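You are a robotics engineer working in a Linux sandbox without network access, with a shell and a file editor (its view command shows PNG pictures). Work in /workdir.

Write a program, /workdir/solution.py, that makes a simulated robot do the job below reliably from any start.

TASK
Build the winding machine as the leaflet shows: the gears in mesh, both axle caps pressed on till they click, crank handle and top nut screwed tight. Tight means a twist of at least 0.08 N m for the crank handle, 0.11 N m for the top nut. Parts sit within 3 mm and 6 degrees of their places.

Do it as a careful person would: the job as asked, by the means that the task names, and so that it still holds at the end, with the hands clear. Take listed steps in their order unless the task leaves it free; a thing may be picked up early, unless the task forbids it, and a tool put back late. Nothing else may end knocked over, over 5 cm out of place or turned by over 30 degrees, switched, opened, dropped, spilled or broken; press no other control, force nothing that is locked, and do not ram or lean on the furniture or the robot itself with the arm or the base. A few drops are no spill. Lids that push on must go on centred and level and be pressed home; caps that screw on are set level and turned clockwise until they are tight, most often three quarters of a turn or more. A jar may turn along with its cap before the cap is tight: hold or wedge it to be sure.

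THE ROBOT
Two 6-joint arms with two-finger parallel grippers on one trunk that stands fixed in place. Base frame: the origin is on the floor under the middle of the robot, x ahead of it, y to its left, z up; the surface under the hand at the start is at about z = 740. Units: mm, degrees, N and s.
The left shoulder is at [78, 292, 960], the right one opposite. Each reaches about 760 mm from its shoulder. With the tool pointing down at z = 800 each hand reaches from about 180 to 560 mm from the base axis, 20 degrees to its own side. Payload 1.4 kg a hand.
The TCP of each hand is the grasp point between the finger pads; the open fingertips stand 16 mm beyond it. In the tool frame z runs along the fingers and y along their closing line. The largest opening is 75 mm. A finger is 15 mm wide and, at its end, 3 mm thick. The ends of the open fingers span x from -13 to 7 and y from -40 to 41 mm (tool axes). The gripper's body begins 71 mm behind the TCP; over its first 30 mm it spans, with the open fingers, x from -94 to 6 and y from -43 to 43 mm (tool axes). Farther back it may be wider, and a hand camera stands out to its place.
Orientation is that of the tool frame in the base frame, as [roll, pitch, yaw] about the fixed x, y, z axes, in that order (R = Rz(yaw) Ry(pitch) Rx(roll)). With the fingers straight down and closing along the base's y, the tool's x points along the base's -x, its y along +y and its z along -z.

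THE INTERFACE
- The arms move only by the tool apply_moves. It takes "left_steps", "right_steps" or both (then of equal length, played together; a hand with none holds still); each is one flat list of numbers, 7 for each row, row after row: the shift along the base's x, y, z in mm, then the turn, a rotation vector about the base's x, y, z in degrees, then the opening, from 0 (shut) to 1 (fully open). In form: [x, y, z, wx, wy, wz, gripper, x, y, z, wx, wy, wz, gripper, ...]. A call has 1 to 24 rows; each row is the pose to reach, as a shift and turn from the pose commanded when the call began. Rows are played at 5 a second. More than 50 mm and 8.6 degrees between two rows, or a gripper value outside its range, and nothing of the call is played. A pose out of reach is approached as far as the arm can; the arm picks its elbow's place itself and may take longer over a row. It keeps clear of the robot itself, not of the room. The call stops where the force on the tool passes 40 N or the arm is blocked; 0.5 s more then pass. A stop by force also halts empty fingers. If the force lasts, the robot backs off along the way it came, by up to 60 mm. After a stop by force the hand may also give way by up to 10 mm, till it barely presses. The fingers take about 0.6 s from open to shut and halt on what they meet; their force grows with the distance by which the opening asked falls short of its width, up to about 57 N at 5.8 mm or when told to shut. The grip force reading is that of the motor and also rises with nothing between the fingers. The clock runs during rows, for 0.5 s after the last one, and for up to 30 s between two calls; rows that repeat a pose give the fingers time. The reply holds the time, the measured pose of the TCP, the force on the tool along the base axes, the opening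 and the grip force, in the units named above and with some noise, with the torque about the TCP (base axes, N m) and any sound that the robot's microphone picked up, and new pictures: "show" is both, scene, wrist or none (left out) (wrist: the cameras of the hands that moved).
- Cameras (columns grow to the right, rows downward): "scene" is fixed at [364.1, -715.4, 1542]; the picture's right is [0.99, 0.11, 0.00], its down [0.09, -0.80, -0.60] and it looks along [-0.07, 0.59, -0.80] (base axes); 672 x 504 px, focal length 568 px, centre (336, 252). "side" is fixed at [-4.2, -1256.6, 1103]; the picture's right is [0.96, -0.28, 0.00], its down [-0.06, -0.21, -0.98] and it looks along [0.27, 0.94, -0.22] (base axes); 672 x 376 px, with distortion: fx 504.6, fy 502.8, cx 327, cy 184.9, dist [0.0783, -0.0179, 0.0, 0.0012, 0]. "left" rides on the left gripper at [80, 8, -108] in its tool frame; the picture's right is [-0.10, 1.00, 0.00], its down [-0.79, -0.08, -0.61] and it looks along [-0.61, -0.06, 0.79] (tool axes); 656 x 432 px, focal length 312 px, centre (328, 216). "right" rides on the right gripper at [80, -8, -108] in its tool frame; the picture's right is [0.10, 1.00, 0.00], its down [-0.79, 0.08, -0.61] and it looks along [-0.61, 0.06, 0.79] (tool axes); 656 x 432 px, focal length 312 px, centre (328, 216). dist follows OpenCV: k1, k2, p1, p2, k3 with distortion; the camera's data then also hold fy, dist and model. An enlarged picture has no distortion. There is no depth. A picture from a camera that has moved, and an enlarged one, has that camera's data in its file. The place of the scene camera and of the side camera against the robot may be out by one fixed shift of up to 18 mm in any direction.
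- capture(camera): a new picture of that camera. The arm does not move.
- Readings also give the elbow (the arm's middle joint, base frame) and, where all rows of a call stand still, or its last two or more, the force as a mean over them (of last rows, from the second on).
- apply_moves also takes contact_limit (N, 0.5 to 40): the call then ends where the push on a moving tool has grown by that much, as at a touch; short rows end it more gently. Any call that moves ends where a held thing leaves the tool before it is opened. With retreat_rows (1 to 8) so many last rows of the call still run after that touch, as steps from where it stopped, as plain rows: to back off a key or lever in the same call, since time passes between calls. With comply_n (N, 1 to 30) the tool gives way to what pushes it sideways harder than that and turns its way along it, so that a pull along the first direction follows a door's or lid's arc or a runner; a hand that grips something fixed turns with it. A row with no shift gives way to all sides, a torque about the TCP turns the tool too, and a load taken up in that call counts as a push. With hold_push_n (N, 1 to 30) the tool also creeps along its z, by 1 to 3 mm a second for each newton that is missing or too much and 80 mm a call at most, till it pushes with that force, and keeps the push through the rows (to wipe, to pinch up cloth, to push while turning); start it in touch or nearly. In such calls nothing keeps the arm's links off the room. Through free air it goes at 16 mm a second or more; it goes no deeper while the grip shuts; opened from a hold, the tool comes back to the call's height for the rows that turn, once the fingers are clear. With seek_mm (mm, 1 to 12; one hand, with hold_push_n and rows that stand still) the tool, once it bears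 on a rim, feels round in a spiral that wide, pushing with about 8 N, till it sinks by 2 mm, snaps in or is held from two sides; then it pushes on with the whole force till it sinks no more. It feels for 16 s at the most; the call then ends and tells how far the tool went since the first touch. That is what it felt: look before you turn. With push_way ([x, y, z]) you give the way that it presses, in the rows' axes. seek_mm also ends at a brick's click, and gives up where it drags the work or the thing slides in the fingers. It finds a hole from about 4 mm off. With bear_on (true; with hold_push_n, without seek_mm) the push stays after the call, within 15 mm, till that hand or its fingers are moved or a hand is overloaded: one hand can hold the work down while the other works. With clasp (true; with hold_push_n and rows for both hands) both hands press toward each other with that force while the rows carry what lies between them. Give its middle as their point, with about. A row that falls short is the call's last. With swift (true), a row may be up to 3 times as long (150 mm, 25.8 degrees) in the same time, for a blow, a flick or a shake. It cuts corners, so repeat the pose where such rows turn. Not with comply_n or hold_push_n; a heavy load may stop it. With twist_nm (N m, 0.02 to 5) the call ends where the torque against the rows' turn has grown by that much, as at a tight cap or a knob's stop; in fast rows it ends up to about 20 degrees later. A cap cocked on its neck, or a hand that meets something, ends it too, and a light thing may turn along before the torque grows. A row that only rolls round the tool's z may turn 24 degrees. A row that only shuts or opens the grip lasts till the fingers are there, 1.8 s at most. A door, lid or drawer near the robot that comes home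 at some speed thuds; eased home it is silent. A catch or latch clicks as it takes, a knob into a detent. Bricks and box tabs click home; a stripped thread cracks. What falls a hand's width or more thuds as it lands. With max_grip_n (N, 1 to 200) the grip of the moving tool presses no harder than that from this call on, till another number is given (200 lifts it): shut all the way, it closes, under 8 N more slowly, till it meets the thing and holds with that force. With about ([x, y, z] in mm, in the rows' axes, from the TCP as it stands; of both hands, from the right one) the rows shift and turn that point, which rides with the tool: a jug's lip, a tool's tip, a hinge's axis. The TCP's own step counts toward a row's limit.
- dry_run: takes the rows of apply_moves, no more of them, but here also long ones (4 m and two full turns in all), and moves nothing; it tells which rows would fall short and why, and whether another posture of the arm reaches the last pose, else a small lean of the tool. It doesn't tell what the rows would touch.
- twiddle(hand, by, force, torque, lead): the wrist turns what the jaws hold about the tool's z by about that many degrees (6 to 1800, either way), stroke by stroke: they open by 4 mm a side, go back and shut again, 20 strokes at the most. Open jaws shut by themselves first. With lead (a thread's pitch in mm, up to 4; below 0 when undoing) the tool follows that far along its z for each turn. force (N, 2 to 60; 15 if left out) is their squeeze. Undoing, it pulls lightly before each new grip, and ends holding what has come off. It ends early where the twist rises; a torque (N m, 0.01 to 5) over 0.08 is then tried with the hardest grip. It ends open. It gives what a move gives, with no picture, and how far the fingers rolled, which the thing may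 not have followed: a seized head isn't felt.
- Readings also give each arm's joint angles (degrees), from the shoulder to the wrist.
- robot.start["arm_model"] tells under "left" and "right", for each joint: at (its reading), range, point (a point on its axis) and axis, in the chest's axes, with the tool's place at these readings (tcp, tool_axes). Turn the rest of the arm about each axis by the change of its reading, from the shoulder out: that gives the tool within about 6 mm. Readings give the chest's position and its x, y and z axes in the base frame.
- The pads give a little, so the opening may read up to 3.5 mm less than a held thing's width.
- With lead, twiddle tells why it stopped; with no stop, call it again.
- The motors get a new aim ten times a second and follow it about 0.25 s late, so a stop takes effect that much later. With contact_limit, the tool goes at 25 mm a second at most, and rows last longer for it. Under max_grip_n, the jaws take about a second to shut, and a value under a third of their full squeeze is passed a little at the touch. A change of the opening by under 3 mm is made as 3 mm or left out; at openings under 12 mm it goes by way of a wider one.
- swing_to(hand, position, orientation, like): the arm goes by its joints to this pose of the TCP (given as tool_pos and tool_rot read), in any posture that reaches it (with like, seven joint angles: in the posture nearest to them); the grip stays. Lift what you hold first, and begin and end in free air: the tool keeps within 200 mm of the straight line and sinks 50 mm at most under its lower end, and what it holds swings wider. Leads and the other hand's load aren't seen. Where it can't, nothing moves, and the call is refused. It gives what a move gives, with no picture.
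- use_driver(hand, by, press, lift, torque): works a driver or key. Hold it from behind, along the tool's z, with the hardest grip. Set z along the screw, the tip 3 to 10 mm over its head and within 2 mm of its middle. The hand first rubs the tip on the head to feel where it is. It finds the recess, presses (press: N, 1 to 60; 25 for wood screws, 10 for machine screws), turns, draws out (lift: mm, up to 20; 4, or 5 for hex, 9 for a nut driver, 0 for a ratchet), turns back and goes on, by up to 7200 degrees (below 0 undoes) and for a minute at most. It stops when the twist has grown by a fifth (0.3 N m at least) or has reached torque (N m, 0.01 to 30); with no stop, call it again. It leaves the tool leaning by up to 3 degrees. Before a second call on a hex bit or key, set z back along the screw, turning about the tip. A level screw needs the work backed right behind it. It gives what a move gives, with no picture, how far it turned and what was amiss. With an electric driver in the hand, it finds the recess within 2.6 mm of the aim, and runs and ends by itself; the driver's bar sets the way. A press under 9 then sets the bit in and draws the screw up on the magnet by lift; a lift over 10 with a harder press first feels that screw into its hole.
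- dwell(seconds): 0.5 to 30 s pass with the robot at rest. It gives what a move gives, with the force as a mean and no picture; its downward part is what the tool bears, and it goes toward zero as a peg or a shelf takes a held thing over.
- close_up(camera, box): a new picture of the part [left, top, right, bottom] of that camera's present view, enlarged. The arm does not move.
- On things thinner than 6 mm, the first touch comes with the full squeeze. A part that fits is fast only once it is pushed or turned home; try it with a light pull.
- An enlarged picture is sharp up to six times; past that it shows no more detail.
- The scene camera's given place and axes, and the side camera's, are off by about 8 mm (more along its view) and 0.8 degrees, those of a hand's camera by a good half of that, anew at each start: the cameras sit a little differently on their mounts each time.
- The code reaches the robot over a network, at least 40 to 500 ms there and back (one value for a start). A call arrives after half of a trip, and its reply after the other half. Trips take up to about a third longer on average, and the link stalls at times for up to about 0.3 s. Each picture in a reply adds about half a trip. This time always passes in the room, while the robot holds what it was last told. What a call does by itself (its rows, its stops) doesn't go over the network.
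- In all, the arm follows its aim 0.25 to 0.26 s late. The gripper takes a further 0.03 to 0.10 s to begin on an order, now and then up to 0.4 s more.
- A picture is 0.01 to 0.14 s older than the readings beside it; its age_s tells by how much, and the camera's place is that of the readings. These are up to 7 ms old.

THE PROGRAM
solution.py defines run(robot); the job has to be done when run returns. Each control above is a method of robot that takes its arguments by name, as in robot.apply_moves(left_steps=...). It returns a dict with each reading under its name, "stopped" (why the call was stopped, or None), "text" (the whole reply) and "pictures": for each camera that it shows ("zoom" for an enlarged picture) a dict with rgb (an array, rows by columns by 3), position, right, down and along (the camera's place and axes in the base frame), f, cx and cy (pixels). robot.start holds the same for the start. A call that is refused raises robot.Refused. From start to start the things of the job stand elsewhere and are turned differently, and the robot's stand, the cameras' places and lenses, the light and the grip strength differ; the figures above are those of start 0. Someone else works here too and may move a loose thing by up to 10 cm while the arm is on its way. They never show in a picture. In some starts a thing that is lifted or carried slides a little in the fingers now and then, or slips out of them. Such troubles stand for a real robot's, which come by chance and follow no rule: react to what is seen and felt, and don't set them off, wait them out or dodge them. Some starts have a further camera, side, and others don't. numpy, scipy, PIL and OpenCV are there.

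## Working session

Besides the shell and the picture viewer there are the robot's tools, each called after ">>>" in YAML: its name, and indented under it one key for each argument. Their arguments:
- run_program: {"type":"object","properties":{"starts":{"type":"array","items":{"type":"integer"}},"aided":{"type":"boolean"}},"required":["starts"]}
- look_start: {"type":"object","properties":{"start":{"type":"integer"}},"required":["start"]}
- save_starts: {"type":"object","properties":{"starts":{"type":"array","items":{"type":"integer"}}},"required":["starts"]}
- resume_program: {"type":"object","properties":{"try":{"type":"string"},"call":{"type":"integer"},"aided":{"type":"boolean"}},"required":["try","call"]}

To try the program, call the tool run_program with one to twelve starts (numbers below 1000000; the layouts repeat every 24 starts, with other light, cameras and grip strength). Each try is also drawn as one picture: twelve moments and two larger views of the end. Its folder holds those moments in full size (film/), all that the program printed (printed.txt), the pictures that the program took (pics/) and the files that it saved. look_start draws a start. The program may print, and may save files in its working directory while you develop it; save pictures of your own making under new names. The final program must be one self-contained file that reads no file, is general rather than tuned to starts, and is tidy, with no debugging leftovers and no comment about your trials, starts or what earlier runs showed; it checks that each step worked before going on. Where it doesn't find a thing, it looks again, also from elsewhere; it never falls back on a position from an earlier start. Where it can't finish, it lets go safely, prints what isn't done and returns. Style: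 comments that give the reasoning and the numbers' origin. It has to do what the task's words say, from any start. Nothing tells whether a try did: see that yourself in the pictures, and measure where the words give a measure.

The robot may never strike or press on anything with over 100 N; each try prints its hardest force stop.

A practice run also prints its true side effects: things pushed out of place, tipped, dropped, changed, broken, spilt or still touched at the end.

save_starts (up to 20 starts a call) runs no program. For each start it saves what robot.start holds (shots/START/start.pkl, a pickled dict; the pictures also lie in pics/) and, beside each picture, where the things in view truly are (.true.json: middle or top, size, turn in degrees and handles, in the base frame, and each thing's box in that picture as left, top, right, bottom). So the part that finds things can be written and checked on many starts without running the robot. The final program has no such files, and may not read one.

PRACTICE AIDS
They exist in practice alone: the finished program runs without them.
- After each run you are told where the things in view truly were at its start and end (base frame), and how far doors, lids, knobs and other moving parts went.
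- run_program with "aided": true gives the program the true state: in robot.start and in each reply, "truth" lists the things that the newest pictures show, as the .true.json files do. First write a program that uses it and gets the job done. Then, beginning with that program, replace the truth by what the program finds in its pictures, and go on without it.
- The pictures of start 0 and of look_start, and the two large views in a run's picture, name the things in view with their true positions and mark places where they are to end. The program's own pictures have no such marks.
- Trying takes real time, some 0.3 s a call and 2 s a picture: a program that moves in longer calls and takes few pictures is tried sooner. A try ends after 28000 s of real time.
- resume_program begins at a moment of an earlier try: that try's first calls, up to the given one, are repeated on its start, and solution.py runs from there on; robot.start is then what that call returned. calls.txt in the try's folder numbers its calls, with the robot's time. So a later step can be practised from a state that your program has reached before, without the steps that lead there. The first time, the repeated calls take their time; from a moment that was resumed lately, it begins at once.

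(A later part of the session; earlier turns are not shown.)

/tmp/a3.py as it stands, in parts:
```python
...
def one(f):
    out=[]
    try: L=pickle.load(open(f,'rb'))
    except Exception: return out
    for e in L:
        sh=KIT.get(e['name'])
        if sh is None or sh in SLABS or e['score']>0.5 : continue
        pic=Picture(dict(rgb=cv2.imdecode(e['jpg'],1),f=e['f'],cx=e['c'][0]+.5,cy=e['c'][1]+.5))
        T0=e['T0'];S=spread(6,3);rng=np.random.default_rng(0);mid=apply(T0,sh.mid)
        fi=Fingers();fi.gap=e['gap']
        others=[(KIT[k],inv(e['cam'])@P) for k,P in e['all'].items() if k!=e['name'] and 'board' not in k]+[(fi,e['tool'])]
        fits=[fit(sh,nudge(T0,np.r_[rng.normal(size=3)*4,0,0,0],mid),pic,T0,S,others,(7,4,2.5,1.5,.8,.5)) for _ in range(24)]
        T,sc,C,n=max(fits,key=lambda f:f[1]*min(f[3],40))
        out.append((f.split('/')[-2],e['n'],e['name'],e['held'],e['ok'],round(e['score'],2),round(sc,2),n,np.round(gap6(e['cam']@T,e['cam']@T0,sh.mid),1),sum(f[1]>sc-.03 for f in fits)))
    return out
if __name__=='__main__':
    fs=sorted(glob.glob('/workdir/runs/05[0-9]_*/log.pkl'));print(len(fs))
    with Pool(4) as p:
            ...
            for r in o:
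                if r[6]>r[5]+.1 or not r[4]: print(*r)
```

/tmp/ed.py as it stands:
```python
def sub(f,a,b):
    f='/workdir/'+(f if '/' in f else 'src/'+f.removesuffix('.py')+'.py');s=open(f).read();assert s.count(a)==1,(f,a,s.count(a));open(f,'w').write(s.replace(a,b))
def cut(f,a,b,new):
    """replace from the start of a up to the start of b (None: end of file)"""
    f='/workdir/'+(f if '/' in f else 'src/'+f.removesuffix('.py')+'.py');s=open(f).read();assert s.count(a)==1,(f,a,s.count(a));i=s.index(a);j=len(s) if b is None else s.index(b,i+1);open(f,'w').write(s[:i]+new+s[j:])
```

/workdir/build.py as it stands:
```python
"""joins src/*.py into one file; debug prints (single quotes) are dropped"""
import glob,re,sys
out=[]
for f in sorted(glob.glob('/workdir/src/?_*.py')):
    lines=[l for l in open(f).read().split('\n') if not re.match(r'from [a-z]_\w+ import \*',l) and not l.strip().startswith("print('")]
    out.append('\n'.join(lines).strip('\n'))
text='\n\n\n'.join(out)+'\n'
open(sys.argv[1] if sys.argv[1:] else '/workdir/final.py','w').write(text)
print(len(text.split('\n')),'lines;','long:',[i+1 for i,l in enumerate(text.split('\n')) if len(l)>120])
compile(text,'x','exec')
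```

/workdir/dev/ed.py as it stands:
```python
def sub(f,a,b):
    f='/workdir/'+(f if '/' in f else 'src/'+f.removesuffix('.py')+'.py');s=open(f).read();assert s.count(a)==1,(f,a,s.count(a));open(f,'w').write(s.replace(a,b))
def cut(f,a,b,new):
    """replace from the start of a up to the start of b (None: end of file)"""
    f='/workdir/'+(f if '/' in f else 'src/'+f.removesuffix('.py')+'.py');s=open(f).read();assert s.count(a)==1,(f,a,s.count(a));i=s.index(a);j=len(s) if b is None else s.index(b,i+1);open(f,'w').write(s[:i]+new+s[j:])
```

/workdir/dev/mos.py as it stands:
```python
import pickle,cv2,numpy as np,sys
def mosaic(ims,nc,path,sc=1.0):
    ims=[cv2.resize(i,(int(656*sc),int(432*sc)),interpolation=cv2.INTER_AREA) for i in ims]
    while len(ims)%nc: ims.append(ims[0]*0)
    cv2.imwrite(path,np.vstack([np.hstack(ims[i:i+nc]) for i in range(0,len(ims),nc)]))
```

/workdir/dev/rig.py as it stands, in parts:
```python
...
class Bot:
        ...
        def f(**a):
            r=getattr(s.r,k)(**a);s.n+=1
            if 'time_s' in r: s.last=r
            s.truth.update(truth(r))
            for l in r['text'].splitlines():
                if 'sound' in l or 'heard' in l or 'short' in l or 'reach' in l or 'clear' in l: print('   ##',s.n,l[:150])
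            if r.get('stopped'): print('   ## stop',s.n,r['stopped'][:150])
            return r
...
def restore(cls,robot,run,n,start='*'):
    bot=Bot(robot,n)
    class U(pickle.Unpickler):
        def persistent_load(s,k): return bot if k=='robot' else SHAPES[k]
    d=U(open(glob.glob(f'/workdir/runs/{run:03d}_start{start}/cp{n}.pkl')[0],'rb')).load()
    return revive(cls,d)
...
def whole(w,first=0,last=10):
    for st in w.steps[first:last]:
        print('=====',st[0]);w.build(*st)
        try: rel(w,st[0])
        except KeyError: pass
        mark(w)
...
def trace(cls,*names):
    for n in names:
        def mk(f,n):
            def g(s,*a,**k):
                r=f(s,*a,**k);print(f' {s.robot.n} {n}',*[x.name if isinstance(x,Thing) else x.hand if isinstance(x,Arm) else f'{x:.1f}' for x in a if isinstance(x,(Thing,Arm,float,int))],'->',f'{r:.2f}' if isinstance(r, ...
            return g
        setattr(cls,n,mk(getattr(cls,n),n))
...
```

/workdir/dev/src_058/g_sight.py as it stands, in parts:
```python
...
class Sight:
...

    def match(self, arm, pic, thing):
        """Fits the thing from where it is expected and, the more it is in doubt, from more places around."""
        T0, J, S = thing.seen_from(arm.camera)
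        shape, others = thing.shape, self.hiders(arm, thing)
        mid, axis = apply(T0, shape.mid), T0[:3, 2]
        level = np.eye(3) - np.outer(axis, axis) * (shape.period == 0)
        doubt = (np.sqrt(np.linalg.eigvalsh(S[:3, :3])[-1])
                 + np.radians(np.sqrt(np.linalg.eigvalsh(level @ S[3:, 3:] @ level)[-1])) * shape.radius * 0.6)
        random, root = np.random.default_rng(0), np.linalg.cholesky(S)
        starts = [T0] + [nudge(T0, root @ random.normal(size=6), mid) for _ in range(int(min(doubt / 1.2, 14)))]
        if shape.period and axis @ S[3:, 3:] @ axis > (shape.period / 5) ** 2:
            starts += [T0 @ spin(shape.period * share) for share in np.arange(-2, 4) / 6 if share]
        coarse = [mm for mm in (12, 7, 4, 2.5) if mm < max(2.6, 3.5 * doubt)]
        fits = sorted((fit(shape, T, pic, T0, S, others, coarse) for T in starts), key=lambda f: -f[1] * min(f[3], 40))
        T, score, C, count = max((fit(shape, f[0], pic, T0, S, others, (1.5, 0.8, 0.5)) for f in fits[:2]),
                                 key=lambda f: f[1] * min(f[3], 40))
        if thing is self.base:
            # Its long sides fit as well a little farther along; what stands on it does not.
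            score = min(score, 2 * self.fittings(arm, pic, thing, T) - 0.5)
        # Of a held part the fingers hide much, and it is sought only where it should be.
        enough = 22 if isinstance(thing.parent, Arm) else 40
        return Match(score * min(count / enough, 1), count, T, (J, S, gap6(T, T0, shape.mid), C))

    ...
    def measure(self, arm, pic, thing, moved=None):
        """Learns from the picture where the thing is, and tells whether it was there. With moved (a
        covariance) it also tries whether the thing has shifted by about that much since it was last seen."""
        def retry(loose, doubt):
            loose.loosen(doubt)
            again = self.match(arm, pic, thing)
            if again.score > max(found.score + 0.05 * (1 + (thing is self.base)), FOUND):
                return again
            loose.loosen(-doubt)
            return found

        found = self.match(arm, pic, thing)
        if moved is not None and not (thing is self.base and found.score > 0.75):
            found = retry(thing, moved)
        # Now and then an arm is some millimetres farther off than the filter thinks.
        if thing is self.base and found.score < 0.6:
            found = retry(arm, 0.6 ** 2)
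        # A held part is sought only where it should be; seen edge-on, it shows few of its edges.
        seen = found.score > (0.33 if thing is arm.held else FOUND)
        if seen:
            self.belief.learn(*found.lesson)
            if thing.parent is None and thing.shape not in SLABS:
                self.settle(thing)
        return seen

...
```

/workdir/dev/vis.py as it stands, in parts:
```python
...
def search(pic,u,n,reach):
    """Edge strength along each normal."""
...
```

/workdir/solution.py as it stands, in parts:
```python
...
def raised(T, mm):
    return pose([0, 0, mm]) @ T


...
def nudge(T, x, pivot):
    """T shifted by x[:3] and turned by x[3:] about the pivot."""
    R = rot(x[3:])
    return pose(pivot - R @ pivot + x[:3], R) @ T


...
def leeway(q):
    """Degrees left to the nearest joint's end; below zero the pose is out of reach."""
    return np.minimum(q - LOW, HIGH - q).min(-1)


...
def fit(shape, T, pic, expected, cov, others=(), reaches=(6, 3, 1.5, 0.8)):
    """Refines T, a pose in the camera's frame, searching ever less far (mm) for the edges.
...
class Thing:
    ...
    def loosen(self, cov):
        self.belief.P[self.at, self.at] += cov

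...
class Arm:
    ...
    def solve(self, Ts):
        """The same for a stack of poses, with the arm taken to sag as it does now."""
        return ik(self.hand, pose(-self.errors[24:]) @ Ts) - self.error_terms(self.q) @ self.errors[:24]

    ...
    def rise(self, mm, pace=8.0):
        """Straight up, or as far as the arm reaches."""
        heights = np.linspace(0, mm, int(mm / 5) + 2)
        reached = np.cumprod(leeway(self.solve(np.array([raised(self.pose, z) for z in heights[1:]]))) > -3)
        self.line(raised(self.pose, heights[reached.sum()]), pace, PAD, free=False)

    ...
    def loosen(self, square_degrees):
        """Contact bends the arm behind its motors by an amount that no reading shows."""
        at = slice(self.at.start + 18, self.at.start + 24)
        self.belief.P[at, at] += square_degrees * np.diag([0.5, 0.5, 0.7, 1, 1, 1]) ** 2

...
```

```bash
cd /workdir; grep -n "FOLLOW" runs/0[45]*/log.txt | cut -c1-330 | grep short; sed -n '604,612p' runs/059_start116/calls.txt | cut -c1-260; sed -n 100,186p src/a_math.py
```

```text
runs/040_start1/log.txt:137:FOLLOW 196 the right arm fell 16 mm short from [-18.27   6.1  100.2   79.15  88.59 -13.91] to [  4.23  53.58  46.35  66.85  83.2  -10.69] at [  4.32  53.21  44.99  66.07  83.19 -10.4 ] [4.3, 53.2, 0.0, 45.0, 66.1, 83.2, -10.4] [ 557.92 -260.63  900.75] [4.0, -0.2, 0.1]
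runs/040_start1/log.txt:243:FOLLOW 359 the right arm fell 19 mm short from [46.63 59.89 35.74 66.96 82.08 -8.7 ] to [46.69 59.18 47.99 53.97 81.99 -8.51] at [46.69 57.82 46.73 54.71 82.1  -8.57] [46.7, 57.8, 0.0, 46.7, 54.7, 82.1, -8.6] [410.54 114.53 859.51] [-5.0, -4.5, -2.1]
runs/040_start1/log.txt:286:FOLLOW 429 the right arm fell 17 mm short from [46.64 60.15 48.25 54.08 81.76 -8.59] to [46.64 61.63 31.72 69.13 81.76 -8.59] at [46.6  63.66 31.09 68.51 81.8  -8.72] [46.6, 63.7, 0.0, 31.1, 68.5, 81.8, -8.7] [406.57 110.27 874.62] [2.9, 3.1, 1.7]
runs/040_start4/log.txt:205:FOLLOW 325 the right arm fell 18 mm short from [-7.81 62.49 52.22 43.64 92.99  0.57] to [-7.81 63.19 28.   67.17 92.99  0.57] at [-7.75 65.65 26.22 66.88 92.96  0.6 ] [-7.8, 65.6, 0.0, 26.2, 66.9, 93.0, 0.6] [ 606.23 -389.58  880.33] [2.9, -0.2, 0.8]
runs/040_start4/log.txt:481:FOLLOW 656 the right arm fell 20 mm short from [-19.19   1.9  105.22  74.01  92.11 -20.49] to [ 8.88  9.44 91.82 68.61 95.77 -3.19] at [ 8.63  9.19 92.42 62.97 95.5  -3.57] [8.6, 9.2, 0.0, 92.4, 63.0, 95.5, -3.6] [ 394.22 -269.24  988.7 ] [-0.1, 0.1, -1.2]
runs/040_start4/log.txt:488:FOLLOW 669 the right arm fell 20 mm short from [-19.09   1.83 105.33  74.09  92.08 -20.5 ] to [-20.15  -9.88 106.17  69.81  94.97 -10.06] at [-20.13 -10.05 106.04  64.81  95.09 -10.03] [-20.1, -10.0, 0.0, 106.1, 64.8, 95.1, -10.0] [ 298.84 -415.88 1016.35] [-0.2, 0.0, 0.3]
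runs/040_start4/log.txt:495:FOLLOW 682 the right arm fell 23 mm short from [-19.3    2.15 104.92  74.17  92.03 -20.5 ] to [ 8.88  9.51 91.73 68.7  95.71 -3.19] at [ 8.97  9.79 91.51 63.09 95.83 -3.12] [9.0, 9.8, 0.0, 91.5, 63.1, 95.8, -3.1] [ 397.51 -267.38  989.74] [0.4, 0.6, -0.2]
runs/040_start6/log.txt:423:FOLLOW 750 the left arm fell 16 mm short from [-22.27  -4.07 110.41  70.08  91.31 -22.07] to [ 3.09 60.18 35.71 59.33 92.12  3.12] at [ 3.05 61.91 35.69 59.18 92.1   2.99] [3.1, 61.9, 0.0, 35.7, 59.2, 92.1, 3.0] [617.64 277.43 860.21] [5.2, -0.3, 0.9]
runs/042_start1/log.txt:97:FOLLOW 131 the right arm fell 34 mm short from [35.81 41.16 74.23 13.3  90.81  7.38] to [35.81 39.99 69.32 19.37 90.81  7.38] at [35.78 41.31 70.23 22.39 90.81  6.88] [35.8, 41.3, 0.0, 70.2, 22.4, 90.8, 6.9] [515.75  42.99 939.69] [0.0, 0.6, 0.0]
runs/042_start1/log.txt:100:FOLLOW 137 the right arm fell 36 mm short from [35.82 41.32 70.23 22.43 90.87  6.82] to [35.82 40.64 64.55 28.79 90.87  6.82] at [35.75 41.51 66.39 32.2  91.01  6.49] [35.8, 41.5, 0.0, 66.4, 32.2, 91.0, 6.5] [501.89  32.33 940.23] [0.3, 0.4, -1.6]
runs/042_start1/log.txt:103:FOLLOW 143 the right arm fell 31 mm short from [35.76 41.5  66.41 32.21 91.12  6.5 ] to [35.76 41.38 59.79 38.95 91.12  6.5 ] at [35.79 41.77 61.59 42.79 91.33  6.21] [35.8, 41.8, 0.0, 61.6, 42.8, 91.3, 6.2] [485.92  20.   945.56] [0.3, -0.3, -2.6]
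runs/042_start11/log.txt:213:FOLLOW 371 the right arm fell 38 mm short from [ 52.77  42.22  79.19  64.21 109.29 -64.42] to [ 52.72  45.2   83.67  57.14 109.36 -64.46] at [ 52.76  42.4   79.12  64.53 109.3  -64.5 ] [52.8, 42.4, 0.0, 79.1, 64.5, 109.3, -64.5] [382.02 -43.68 861.46] [1.1, 1.3, -0.6]
runs/042_start12/log.txt:90:FOLLOW 138 the right arm fell 103 mm short from [37.58 39.69 75.6   8.43 86.97 -1.07] to [37.84 47.27 85.74 -9.27 87.36 -1.16] at [ 37.27  42.32  83.7  -16.29  90.07  -1.49] [37.3, 42.3, 0.0, 83.7, -16.3, 90.1, -1.5] [572.24  85.25 926.72] [-1.3, -1.3, 1.0]
runs/042_start12/log.txt:93:FOLLOW 144 the right arm fell 30 mm short from [ 37.15  42.32  83.69 -16.29  90.07  -1.44] to [ 37.15  39.94  80.58 -10.81  90.07  -1.44] at [ 37.11  41.44  82.09 -10.6   90.3   -1.4 ] [37.1, 41.4, 0.0, 82.1, -10.6, 90.3, -1.4] [568.59  79.74 928.9 ] [4.1, 2.3, -1.4]
runs/042_start12/log.txt:96:FOLLOW 150 the right arm fell 30 mm short from [ 37.08  41.47  82.1  -10.61  90.29  -1.41] to [37.08 39.35 78.59 -4.99 90.29 -1.41] at [37.03 41.17 79.7  -4.7  90.42 -1.4 ] [37.0, 41.2, 0.0, 79.7, -4.7, 90.4, -1.4] [565.06  75.54 929.66] [2.0, 1.7, -1.0]
runs/042_start12/log.txt:129:FOLLOW 203 the right arm fell 34 mm short from [ 36.18  44.35  87.34 -34.77  87.3   -1.82] to [ 36.18  41.39  85.09 -29.58  87.3   -1.82] at [ 36.17  42.38  86.61 -27.41  87.13  -1.82] [36.2, 42.4, 0.0, 86.6, -27.4, 87.1, -1.8] [583.99  87.91 946.39] [0.0, -0.4, -0.4]
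runs/042_start12/log.txt:132:FOLLOW 209 the right arm fell 35 mm short from [ 36.18  42.38  86.61 -27.38  87.09  -1.88] to [ 36.18  39.72  83.88 -21.99  87.09  -1.88] at [ 36.14  40.83  85.28 -19.61  86.91  -1.88] [36.2, 40.8, 0.0, 85.3, -19.6, 86.9, -1.9] [576.22  82.75 943.79] [-0.7, -0.8, 0.3]
runs/042_start5/log.txt:597:FOLLOW 952 the left arm fell 26 mm short from [27.23 57.21 55.34 65.26 84.17  0.44] to [ 26.72  57.13  56.07  65.57  86.79 -11.41] at [28.46 56.85 55.9  64.89 83.61 -8.19] [28.5, 56.8, 0.0, 55.9, 64.9, 83.6, -8.2] [456.7   66.64 819.62] [0.7, -1.4, 0.4]
runs/046_start1/log.txt:650:FOLLOW 956 the left arm fell 27 mm short from [22.19 34.43 95.35 42.88 91.37 11.94] to [23.99 34.76 95.82 45.64 90.03  2.4 ] at [23.08 34.38 95.08 41.67 91.8   3.22] [23.1, 34.4, 0.0, 95.1, 41.7, 91.8, 3.2] [412.76 142.1  820.61] [0.2, 0.5, 0.4]
runs/046_start13/log.txt:330:FOLLOW 497 the left arm fell 38 mm short from [52.57 23.86 85.27 42.52 89.03 -2.51] to [52.5  25.3  91.69 35.15 89.01 -2.54] at [52.57 23.94 90.49 30.81 88.79 -2.5 ] [52.6, 24.0, 0.0, 90.5, 30.8, 88.8, -2.5] [350.98 -72.27 924.02] [-0.6, 0.3, -0.8]
runs/046_start17/log.txt:107:FOLLOW 190 the right arm fell 29 mm short from [ 11.8   39.84 127.92  50.67  77.69  10.4 ] to [ 11.8   33.57 128.12  56.72  77.69  10.4 ] at [ 11.95  39.38 128.03  51.08  77.69  10.41] [12.0, 39.4, 0.0, 128.0, 51.1, 77.7, 10.4] [ 174.52 -230.11  787.1 ] [-0.5, 0.1, -0.7]
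runs/046_start17/log.txt:111:FOLLOW 196 the right arm fell 30 mm short from [ 11.89  39.38 128.02  51.08  77.69  10.39] to [ 11.89  33.13 128.16  57.17  77.69  10.39] at [ 11.88  39.29 128.09  51.08  77.7   10.39] [11.9, 39.3, 0.0, 128.1, 51.1, 77.7, 10.4] [ 174.48 -230.3   787.32] [0.2, 1.0, -0.5]
runs/046_start17/log.txt:115:FOLLOW 202 the right arm fell 30 mm short from [ 11.88  39.29 128.09  51.08  77.7   10.39] to [ 11.88  33.04 128.22  57.17  77.7   10.39] at [ 11.91  39.29 128.16  51.08  77.73  10.4 ] [11.9, 39.3, 0.0, 128.2, 51.1, 77.7, 10.4] [ 173.98 -230.42  787.43] [0.2, -0.1, -0.8]
runs/046_start17/log.txt:119:FOLLOW 208 the right arm fell 30 mm short from [ 11.91  39.29 128.16  51.08  77.73  10.4 ] to [ 11.91  33.03 128.29  57.19  77.73  10.4 ] at [ 11.89  39.27 128.17  51.1   77.74  10.39] [11.9, 39.3, 0.0, 128.2, 51.1, 77.7, 10.4] [ 173.84 -230.51  787.63] [0.5, 0.1, -1.3]
runs/046_start18/log.txt:671:FOLLOW 1038 the right arm fell 29 mm short from [ 45.88  49.02  69.81  55.27  89.45 -42.13] to [ 43.77  50.2   68.49  57.65  91.38 -31.72] at [ 45.53  49.99  67.59  54.91  88.81 -32.85] [45.5, 50.0, 0.0, 67.6, 54.9, 88.8, -32.9] [402.76   8.9  821.11] [-1.5, -1.2, -0.7]
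runs/046_start19/log.txt:81:FOLLOW 117 the right arm fell 31 mm short from [37.09 35.77 66.45 52.32 94.15  3.7 ] to [37.2  40.49 84.3  29.8  94.31  3.74] at [37.19 39.5  83.54 26.13 94.8   3.83] [37.2, 39.5, 0.0, 83.5, 26.1, 94.8, 3.8] [462.14  -8.66 857.22] [-1.2, -2.0, -1.5]
runs/046_start19/log.txt:114:FOLLOW 170 the right arm fell 32 mm short from [37.   36.07 65.51 53.39 94.35  4.15] to [37.1  40.83 83.67 30.52 94.55  4.15] at [37.1  40.35 83.14 25.44 95.2   4.29] [37.1, 40.4, 0.0, 83.1, 25.4, 95.2, 4.3] [466.52  -8.22 853.82] [-1.3, -0.1, -0.5]
runs/048_start12/log.txt:45:FOLLOW 578 the left arm fell 26 mm short from [ 25.5   22.51  93.71  38.81 102.81  21.91] to [ 25.5   21.42  88.35  45.26 102.81  21.91] at [ 25.41  22.5   89.94  47.1  102.17  22.04] [25.4, 22.5, 0.0, 89.9, 47.1, 102.2, 22.0] [448.32 135.26 922.44] [1.9, 0.3, -3.5]
runs/049_start25/log.txt:641:FOLLOW 983 the left arm fell 26 mm short from [19.76 34.25 95.61 42.61 90.21 29.45] to [21.15 34.73 95.67 45.76 89.92 18.95] at [20.73 34.87 94.19 42.3  90.5  20.01] [20.7, 34.9, 0.0, 94.2, 42.3, 90.5, 20.0] [416.86 139.66 820.84] [1.2, -0.9, -1.2]
runs/049_start27/log.txt:685:FOLLOW 1099 the right arm fell 26 mm short from [ 21.52  49.15  71.8   62.22  86.49 -15.44] to [18.98 49.68 70.47 60.38 87.88 -5.84] at [20.9  49.4  71.33 62.85 85.59 -6.5 ] [20.9, 49.4, 0.0, 71.3, 62.8, 85.6, -6.5] [ 429.99 -148.23  819.62] [-1.5, -0.3, 1.0]
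runs/049_start36/log.txt:78:FOLLOW 121 the right arm fell 127 mm short from [37.84 43.03 61.59 24.87 87.68 -2.03] to [38.01 49.05 77.03  3.43 87.74 -1.84] at [37.43 43.73 73.87 -6.11 90.62 -1.77] [37.4, 43.7, 0.0, 73.9, -6.1, 90.6, -1.8] [581.13  94.28 949.11] [-2.3, -2.7, 1.4]
runs/049_start36/log.txt:81:FOLLOW 127 the right arm fell 38 mm short from [37.3  43.67 73.87 -6.12 90.61 -1.71] to [37.3  42.17 69.53 -0.28 90.61 -1.71] at [37.23 43.4  70.08  3.9  90.68 -1.79] [37.2, 43.4, 0.0, 70.1, 3.9, 90.7, -1.8] [573.02  85.24 948.28] [0.0, 0.4, -0.4]
runs/052_start54/log.txt:256:FOLLOW 442 the left arm fell 26 mm short from [37.18 51.3  30.08 59.27 90.11  0.12] to [53.86 51.43 42.98 45.63 87.38 -3.75] at [53.9  53.32 44.41 44.81 87.1  -4.07] [53.9, 53.3, 0.0, 44.4, 44.8, 87.1, -4.1] [ 412.94 -170.16  909.15] [-0.7, 0.1, -0.8]
runs/053_start73/log.txt:680:FOLLOW 962 the left arm fell 25 mm short from [17.96 32.77 98.41 41.92 89.76 48.17] to [19.1  33.8  97.49 45.04 89.91 37.56] at [18.85 33.75 96.39 41.29 90.32 39.26] [18.9, 33.7, 0.0, 96.4, 41.3, 90.3, 39.3] [418.99 138.12 820.37] [1.2, 0.2, 0.2]
runs/053_start85/log.txt:669:FOLLOW 963 the right arm fell 26 mm short from [ 31.77  54.18  61.97  66.54  88.15 -21.09] to [ 29.29  54.73  60.57  65.08  90.06 -11.53] at [ 31.11  55.01  60.41  67.88  87.27 -12.15] [31.1, 55.0, 0.0, 60.4, 67.9, 87.3, -12.1] [425.79 -81.94 819.56] [0.7, 1.5, -0.2]
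runs/059_start116/log.txt:366:FOLLOW 609 the left arm fell 28 mm short from [  -9.92   58.91   53.09   74.39   40.29 -100.22] to [  -9.92   58.73   37.07   90.59   40.29 -100.22] at [  -9.88   58.82   37.5    84.1    40.23 -100.2 ] [-9.9, 58.8, 0.0, 37.5, 84.1, 40.2, -100.2] [573.03 285.88 905.  ] [-0.2, 0.2, -1.0]
604 1138.2 s close_up
605 1139.7 s swing_to
606 1140.6 s swing_to
607 1141.8 s apply_moves
608 1145.6 s apply_moves
609 1146.5 s swing_to
def spread(mm, deg):
    return np.diag(np.r_[np.broadcast_to(mm, 3), np.broadcast_to(deg, 3)].astype(float) ** 2)


# ---------------------------------------------------------------- the arms' geometry

SIDE = {"left": 1.0, "right": -1.0}
# Joint ranges from arm_model; the elbow is kept 25 degrees short of straight, where it loses control.
LOW = np.array([-148.0, -88, 25, -88, 2, -118])
HIGH = np.array([173.0, 118, 175, 88, 178, 118])
UPPER_ARM, FOREARM, FOREARM_BEND = 264.0, np.hypot(245, 60), np.arctan2(60, 245)


def tool(p, yaw=0.0, lean=0.0):
    """Fingers down, closing level. Yaw 0 has the camera on the robot's side; a positive lean
    points the fingers away from the camera."""
    return pose(p, rot([0, 0, yaw]) @ rot([0, -lean, 0]) @ np.diag([-1.0, 1, -1]))


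def links(hand, q):
    """The tool's pose, and a point on each joint's axis and its direction. The numbers are those
    of arm_model with all joints turned back to zero."""
    s = SIDE[hand]
    points = np.array([[60, 0, 960], [80, 0, 960], [80, 0, 1224], [20, 0, 1469], [20, 0, 1543],
                       [20, 0, 1543]]) + [0, 300 * s, 0]
    axes = np.array([[0, 0, -s], [0, 1, 0], [0, 1, 0], [0, 1, 0], [-s, 0, 0], [0, 1, 0]])
    M = np.eye(4)
    for i, R in enumerate(rot(axes * np.asarray(q)[:, None])):
        step = pose(points[i] - R @ points[i], R)
        points[i], axes[i] = apply(M, points[i]), M[:3, :3] @ axes[i]
        M = M @ step
    return M @ pose([64, 133.7 * s, 1543], np.array([[1, 0, 0], [0, 0, -s], [0, s, 0]])), points, axes


def fk(hand, q):
    return links(hand, q)[0]


def jacobian(hand, q, point):
    """Shift of a point that rides on the tool (mm) and turn (degrees) per degree of each joint."""
    _, points, axes = links(hand, q)
    return np.vstack([np.radians(np.cross(axes, point - points)).T, axes.T])


def ik(hand, T):
    """Joint angles with the elbow up, for one pose or a stack. Out of reach, the elbow reads straight."""
    s = SIDE[hand]
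    x, z = T[..., :3, 0], T[..., :3, 2]
    wrist = T[..., :3, 3] - 44 * x - 166.3 * z - [60, 300 * s, 960]
    swing = np.arctan2(wrist[..., 1], wrist[..., 0])
    out = np.stack([np.cos(swing), np.sin(swing), 0 * swing], -1)
    pitch = (np.arctan2((z * out).sum(-1), z[..., 2]) + np.pi / 4) % (2 * np.pi) - np.pi / 4
    r = (wrist * out).sum(-1) - 20 - 74 * np.sin(pitch)
    h = wrist[..., 2] - 74 * np.cos(pitch)
    bend = np.arccos(np.clip((r * r + h * h - UPPER_ARM ** 2 - FOREARM ** 2) / (2 * UPPER_ARM * FOREARM), -1, 1))
    shoulder = np.arctan2(r, h) - np.arctan2(FOREARM * np.sin(bend), UPPER_ARM + FOREARM * np.cos(bend))
    elbow = bend + FOREARM_BEND
    flap = np.arccos(np.clip(-s * (z * np.cross(UP, out)).sum(-1), -1, 1))
    x0 = np.cos(pitch)[..., None] * out - np.sin(pitch)[..., None] * UP
    roll = -s * np.arctan2((np.cross(x0, x) * z).sum(-1), (x0 * x).sum(-1))
    return np.degrees(np.stack([-s * swing, shoulder, elbow, pitch - shoulder - elbow, flap, roll], -1))


def leeway(q):
    """Degrees left to the nearest joint's end; below zero the pose is out of reach."""
    return np.minimum(q - LOW, HIGH - q).min(-1)


def hand_distance(P, gap):
    """Distance of points (tool frame) from the fingers, the rail, the motor and the camera on its
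    stalk. The outline comes from the task's figures and from pictures of one hand by the other."""
    x, y, z = P[..., 0], np.abs(P[..., 1]), P[..., 2]
    back = np.interp(z, [-50, -39, -21, 1.6, 15], [-95, -66, -42, -16, -5])
    thick = np.interp(z, [-50, -40, -13, 15], [22, 17.5, 7.3, 3])

    def box(*d):
        d = np.stack(d)
        return np.linalg.norm(np.maximum(d, 0), axis=0) + np.minimum(d.max(0), 0)

    return np.minimum.reduce([
        box(np.maximum(x - 7, 0.65 * (back - x)), np.maximum(gap / 2 - y, y - gap / 2 - thick),
            np.maximum(z - 15.5, -72 - z)),
        box(np.abs(x + 44) - 51, y - 50, np.abs(z + 72) - 13),
        box(np.hypot(x + 44, y) - 29, np.abs(z + 140) - 60),
        box(np.abs(x + 82) - 13, y - 16, np.abs(z + 95) - 12),
        box(np.abs(x - 30) - 50, y - 12, np.abs(z + 118) - 5),
        np.sqrt((x - 87) ** 2 + np.maximum(y - 8, 0) ** 2 + (z + 117) ** 2) - 17])
```

```bash
cd /workdir; sed -i "s/if sh is None or sh in SLABS or e\['score'\]>0.5 : continue/if sh is None or sh in SLABS or e['score']>0.58 or e['held'] or e['W'][2,3]>762 or 'base' not in e['all'] or (np.abs(apply(inv(e['all']['base']),e['W'][:3,3])[:2])<[145,65]).all(): continue/; s/if r\[6\]>r\[5\]+.1 or not r\[4\]: print/if 1: print/; s/05\[0-9\]_/0[45][0-9]_/; s/Pool(4)/Pool(2)/" /tmp/a3.py; time timeout 560 python3 /tmp/a3.py | cut -c1-170 | grep -v 059_start116 > /tmp/a3.txt; wc -l /tmp/a3.txt; python3 - <<'E'
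import re
for l in open('/tmp/a3.txt').readlines()[1:]:
    m=re.search(r'(True|False) (True|False) ([\d.]+) ([\d.]+)',l)
    if float(m[4])>float(m[3])+.05 and float(m[4])>.42: print(l,end='')
E
```

```text
191 /tmp/a3.txt
042_start0 54 crank handle False True 0.52 0.6 155 [ 1.   0.4 -1.1 -1.2  0.8  4.6] 19
049_start17 557 top nut False True 0.51 0.59 66 [ 4.8 -1.1 -4.2 -2.4 -0.9 -0. ] 8
052_start65 752 top nut False False 0.06 0.5 51 [-2.8 -3.4 -1.2 -0.5  0.   0. ] 7
052_start65 770 top nut False False 0.06 0.46 54 [-3.  -3.   0.4 -0.3  0.3  0. ] 3
052_start65 787 top nut False False 0.06 0.58 45 [-0.8 -2.8 -0.3 -0.4 -0.3 -0. ] 9
052_start65 804 top nut False False 0.05 0.57 47 [-2.  -4.   2.1 -0.7  0.8  0. ] 2
052_start65 821 top nut False False 0.06 0.65 38 [ 0.1 -3.1  1.5 -0.6  0.5  0. ] 8
052_start65 855 top nut False True 0.47 0.78 32 [ 0.5 -2.1  2.7 -0.8  0.7  0. ] 2
052_start65 858 top nut False True 0.46 0.56 51 [-2.1  2.4  0.8  3.5 -0.1 -0. ] 7
053_start50 530 top nut False True 0.55 0.61 255 [-0.2 -1.   0.4  0.1 -0.4 -0. ] 11
053_start58 408 yarn plate False True 0.49 0.55 391 [-0.1 -0.2  0.5  0.1  0.1  0.3] 19
real	1m50.051s
user	3m30.757s
sys	0m2.089s
```

```bash
cd /workdir; cp dev/ed.py /tmp/ed.py; PYTHONPATH=/tmp python3 - <<'E'
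from ed import *
sub('g_sight','''    def match(self, arm, pic, thing):
''','''    def match(self, arm, pic, thing, effort=1):
''')
sub('g_sight','''        starts = [T0] + [nudge(T0, root @ random.normal(size=6), mid) for _ in range(int(min(doubt / 1.2, 14)))]
''','''        starts = [T0] + [nudge(T0, root @ random.normal(size=6), mid) for _ in range(effort * int(min(doubt / 1.2, 14)))]
''')
sub('g_sight','''        T, score, C, count = max((fit(shape, f[0], pic, T0, S, others, (1.5, 0.8, 0.5)) for f in fits[:2]),
                                 key=lambda f: f[1] * min(f[3], 40))
''','''        T, score, C, count = max((fit(shape, f[0], pic, T0, S, others, (1.5, 0.8, 0.5)) for f in fits[:2 * effort]),
                                 key=lambda f: f[1] * min(f[3], 40))
''')
sub('g_sight','''        def retry(loose, doubt):
            loose.loosen(doubt)
            again = self.match(arm, pic, thing)
''','''        def retry(loose, doubt, effort=1):
            loose.loosen(doubt)
            again = self.match(arm, pic, thing, effort)
''')
sub('g_sight','''            found = retry(arm, 0.6 ** 2)
''','''            found = retry(arm, 0.6 ** 2)
        elif moved is not None and thing.parent is None and found.score < 0.5:
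            # From 3 mm off, a part's rims pass for one another, and only some of the fits find the right ones.
            found = retry(arm, 0.6 ** 2, 6)
''')
sub('d_arm','''        """Straight up, or as far as the arm reaches."""
        heights = np.linspace(0, mm, int(mm / 5) + 2)
        reached = np.cumprod(leeway(self.solve(np.array([raised(self.pose, z) for z in heights[1:]]))) > -3)
''','''        """Straight up, or as far as the arm reaches. Only the elbow's limit has some degrees to spare."""
        heights = np.linspace(0, mm, int(mm / 5) + 2)
        room = leeway(self.solve(np.array([raised(self.pose, z) for z in heights])) + [0, 0, 3, 0, 0, 0])
        reached = np.cumprod(room[1:] > min(room[0], 0) - 0.5)
''')
E
python3 build.py; grep -n "effort" src/g_sight.py; cat dev/sol_full.py; cat runs/057_start108/solution.py
```

```text
2742 lines; long: [1253]
42:    def match(self, arm, pic, thing, effort=1):
51:        starts = [T0] + [nudge(T0, root @ random.normal(size=6), mid) for _ in range(effort * int(min(doubt / 1.2, 14)))]
56:        T, score, C, count = max((fit(shape, f[0], pic, T0, S, others, (1.5, 0.8, 0.5)) for f in fits[:2 * effort]),
78:        def retry(loose, doubt, effort=1):
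80:            again = self.match(arm, pic, thing, effort)
import sys;sys.path.insert(0,'/workdir/dev')
from rig import *
trace(Carry,'take','hand_over','set_down','clasp','find','bring','enter','ease','lower','leave')
trace(Arm,'rub')
W=[None];_pull=Arm.pull;_see=Hands.see
def yaw(a,b): t=W[0].robot.truth;return wrap(t[a]['yaw']-t[b]['yaw'])
def pull(s,*a):
    r=_pull(s,*a);w=W[0]
    if w.turned[w.things['crank handle']]>1300: s.robot.close_up(camera=s.hand,box=[0,0,656,432]);print('rel',yaw('crank handle','large gear'))
    return r
def see(s,arm,t,*a):
    _see(s,arm,t,*a)
    if t.shape is NUT and s.turned[t]>0: print('nutyaw',s.turned[t],yaw('top nut','base'))
Arm.pull=pull;Hands.see=see
@guarded
def run(robot):
    w=W[0]=Job(Bot(robot))
    try: w.prepare()
    finally: mark(w);compare(w)
    whole(w)
    w.retire(None);print('ALL DONE')
import sys;sys.path.insert(0,'/workdir/dev')
from rig import *
trace(Carry,'take','hand_over','set_down','clasp','find','bring','enter','ease','lower','leave')
trace(Arm,'rub')
@guarded
def run(robot):
    w=restore(Job,robot,56,541,108);w.robot.n=700
    for a in w.arms.values(): a.note(robot.start);a.sync()
    c=w.things['winding core'];c.put(pose([356,170,740]),spread(1,1));c.known=False
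    whole(w,6,7);print('ALL DONE')
```

```bash
cd /workdir; PYTHONPATH=/tmp python3 - <<'E'
from ed import *
sub('g_sight','''        starts = [T0] + [nudge(T0, root @ random.normal(size=6), mid) for _ in range(effort * int(min(doubt / 1.2, 14)))]
''','''        more = effort * int(min(doubt / 1.2, 14))
        starts = [T0] + [nudge(T0, root @ random.normal(size=6), mid) for _ in range(more)]
''')
E
python3 build.py; cat > solution.py <<'E'
import sys;sys.path.insert(0,'/workdir/dev')
from rig import *
trace(Carry,'take','hand_over','set_down','clasp','find','bring','enter','ease','lower','leave')
trace(Arm,'rub')
@guarded
def run(robot):
    w=restore(Job,robot,59,403,116)
    whole(w,6,7);print('ALL DONE')
E
```

```text
2743 lines; long: []
```

>>> resume_program:
  try: "059_start116"
  call: 403
  aided: true

```text
start 116: the program ran to its end; ended at 868 s after 105 calls; force stops 0; side effects: none; picture: runs/060_start116/film.png
truly, at the start (base frame, mm): machine base middle [454.0, -144.0, 816.0], turned -113.0 degrees; large gear middle [535.0, -387.0, 757.0], turned -176.0 degrees; idler gear middle [306.0, -435.0, 755.0], turned -31.0 degrees; spindle gear middle [400.0, -540.0, 780.0], turned -174.0 degrees; yarn plate middle [569.0, 170.0, 753.0], turned 81.0 degrees; winding core middle [554.0, 273.0, 776.0], turned 0.0 degrees; yarn guide middle [495.0, 267.0, 801.0], turned -8.0 degrees; axle cap middle [385.0, -482.0, 753.0], turned 153.0 degrees; axle cap middle [543.0, -543.0, 753.0], turned 152.0 degrees; crank handle middle [422.0, -362.0, 755.0], turned -63.0 degrees; top nut middle [377.0, 237.0, 754.0], turned 17.0 degrees; gear board middle [461.0, -438.0, 749.0], turned -87.0 degrees; machine parts board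 middle [427.0, 216.0, 751.0], turned -98.0 degrees
truly, at the end (base frame, mm): machine base middle [454.0, -144.0, 816.0], turned -113.0 degrees; large gear middle [425.0, -213.0, 775.0], turned -156.0 degrees; idler gear middle [456.0, -141.0, 775.0], turned -94.0 degrees; spindle gear middle [472.0, -102.0, 798.0], turned -153.0 degrees; yarn plate middle [472.0, -102.0, 812.0], turned 27.0 degrees; winding core middle [472.0, -102.0, 850.0], turned 26.0 degrees; yarn guide middle [495.0, 267.0, 801.0], turned -8.0 degrees; axle cap middle [456.0, -141.0, 794.0], turned 151.0 degrees; axle cap middle [425.0, -213.0, 794.0], turned -161.0 degrees; crank handle middle [422.0, -362.0, 755.0], turned -63.0 degrees; top nut middle [377.0, 237.0, 754.0], turned 17.0 degrees; machine leaflet middle [737.0, -135.0, 873.0], turned -89.0 degrees; gear board middle [461.0, -438.0, 749.0], turned -87.0 degrees; machine parts board middle [427.0, 216.0, 751.0], turned -98.0 degrees
```

```bash
cd /workdir; cut -c1-150 runs/060_start116/log.txt | grep -v " base  \|dle gear" | head -60
```

```text
===== winding core
   411 l ing core f1277 sc 0.60 d [ 3.9 -5.3 -4.6  0.4  0.  -0. ] 0.2s
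 411 find winding core -> 
   415 l ing core f759 sc 0.30 0.41 0.65 d [ 1.5 -4.8 -0.3 -0.1 -0.1  0. ] 1.7s
   418 l ing core f730 sc 0.64 0.48 d [ 0.7 -0.2  0.   0.1  0.2 -0. ] 0.4s
   420 l ing core f750 sc 0.63 0.56 d [ 0.  -0.6  0.2 -0.  -0.1 -0. ] 0.4s
 425 clasp left winding core 33.0 -> 
   428 l ing core f742 sc 0.54 0.55 d [-0.1 -0.2 -0.   0.1 -0.  -0.4] 0.3s
 428 take left winding core 33.0 -> 1.00
   432 l ing core f767 sc 0.51 0.57 d [-0.3 -0.1  0.9  0.7 -0.  -0.3] 0.3s
recess [0.61 0.62 0.56 0.56 0.54 0.54 0.56 0.56 0.61]
   435 r ing core f1234 sc 0.62 d [-4.4  0.5  1.2 -2.2 -1.  -8.2] 0.2s
   440 l ing core f756 sc 0.59 0.59 d [ 1.  -0.4 -0.2 -0.1  0.1  0.2] 0.3s
 443 bring left 88.0 -> 
   444 l ing core f772 sc 0.59 0.59 d [ 0.   0.  -0.1 -0.   0.   0.1] 0.4s
   445 r ing core f643 sc 0.65 0.71 d [-2.8  0.5 -2.7 -0.9 -0.5 -0.7] 0.3s
   448 l ing core f770 sc 0.58 0.57 d [ 0.7 -0.3 -0.9 -0.1 -0.  -0.1] 0.3s
   449 r ing core f657 sc 0.72 0.72 d [ 0.5  0.3 -1.1  0.  -0.1 -0. ] 0.1s
   452 l ing core f785 sc 0.57 0.58 d [ 0.   0.1 -0.3  0.  -0.  -0. ] 0.3s
   453 r ing core f673 sc 0.74 0.75 d [-0.4 -0.  -0.1 -0.   0.  -0. ] 0.2s
   461 l ing core f779 sc 0.57 0.57 d [-0.   0.  -0.3  0.2  0.  -0.3] 0.3s
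   462 r ing core f737 sc 0.76 0.76 d [-0.2  0.2 -1.4  0.  -0.2 -0.1] 0.2s
 463 lower left 59.2 90.0 2.5 0.0 -> 60.68
 463 enter left 71.2 12.0 90.0 -> 
   465 l ing core f777 sc 0.57 0.57 d [-0.1  0.  -0.3  0.1  0.  -0.1] 0.4s
   466 r ing core f780 sc 0.76 0.76 d [-0.5  0.5 -1.3  0.  -0.2 -0.1] 0.2s
 467 lower left 50.0 90.0 3.0 0.0 -> 51.28
   469 l ing core f776 sc 0.63 0.64 d [-0.1  0.1 -0.5  1.3  0.  -0.4] 0.3s
   470 r ing core f804 sc 0.60 0.73 d [ 0.4  0.7 -1.6 -1.1 -0.3  1.7] 0.3s
 471 lower left 40.0 90.0 3.0 0.0 -> 47.06
 474 rub 1.5 0.0 -> 
   475 l ing core f758 sc 0.54 0.54 d [ 0.7 -0.2 -0.4  1.5 -0.3  0.3] 0.4s
   476 r ing core f884 sc 0.25 0.72 d [-2.   0.6 -2.9  4.1 -0.  -7.4] 0.2s
   479 l ing core f761 sc 0.65 0.52 d [ 0.1 -0.3 -0.3  0.1  0.1 -0.7] 0.4s
   480 r ing core f898 sc 0.70 0.72 d [-0.3 -0.2 -1.2 -0.1 -0.2 -0.1] 0.4s
 481 lower left 30.0 90.0 3.0 0.0 -> 29.46
   483 l ing core f778 sc 0.64 0.49 d [ 0.   0.  -0.2  0.1  0.  -0.1] 0.4s
   484 r ing core f940 sc 0.70 0.72 d [-0.1  0.3 -0.9 -0.1 -0.2 -0.2] 0.3s
 485 lower left 22.0 90.0 3.0 0.0 -> 23.37
   487 l ing core f783 sc 0.63 0.49 d [-0.   0.  -0.1  0.  -0.  -0. ] 0.3s
   488 r ing core f943 sc 0.70 0.72 d [-0.4  0.8 -0.2 -0.  -0.  -0.1] 0.3s
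   491 l ing core f783 sc 0.66 0.52 d [-0.   0.  -0.1  0.   0.  -0. ] 0.3s
   492 r ing core f1008 sc 0.69 0.70 d [-0.  -0.  -0.2 -0.  -0.   0. ] 0.3s
   497 l ing core f778 sc 0.62 0.50 d [-0.   0.  -0.1  0.   0.  -0.1] 0.5s
   498 r ing core f1075 sc 0.66 0.67 d [ 0.   0.3 -1.  -0.1 -0.2 -0.1] 0.3s
 499 lower left 5.4 90.0 2.5 0.0 -> 6.08
 499 enter left 11.4 6.0 90.0 -> 
   501 l ing core f778 sc 0.64 0.52 d [ 0.1  0.  -0.1  0.1 -0.   0.1] 0.5s
   502 r ing core f1113 sc 0.67 0.67 d [-0.3  0.6 -0.9 -0.  -0.1 -0.1] 0.3s
 503 lower left 0.0 90.0 -> 2.49
   507 r ing core f1362 sc 0.67 d [ 0.1 -3.  -0.3  0.2  0.   0.4] 0.2s
 508 leave left 45.0 -> 0.89
   TRUE winding core: in base [-45.69   0.16] foot 59.0 top 119.0 yaw 139.0 tilt 0 base [454.0, -144.0] -113.0 0
== checkpoint 508  t=867 real=1354 cpu=35
ALL DONE
```

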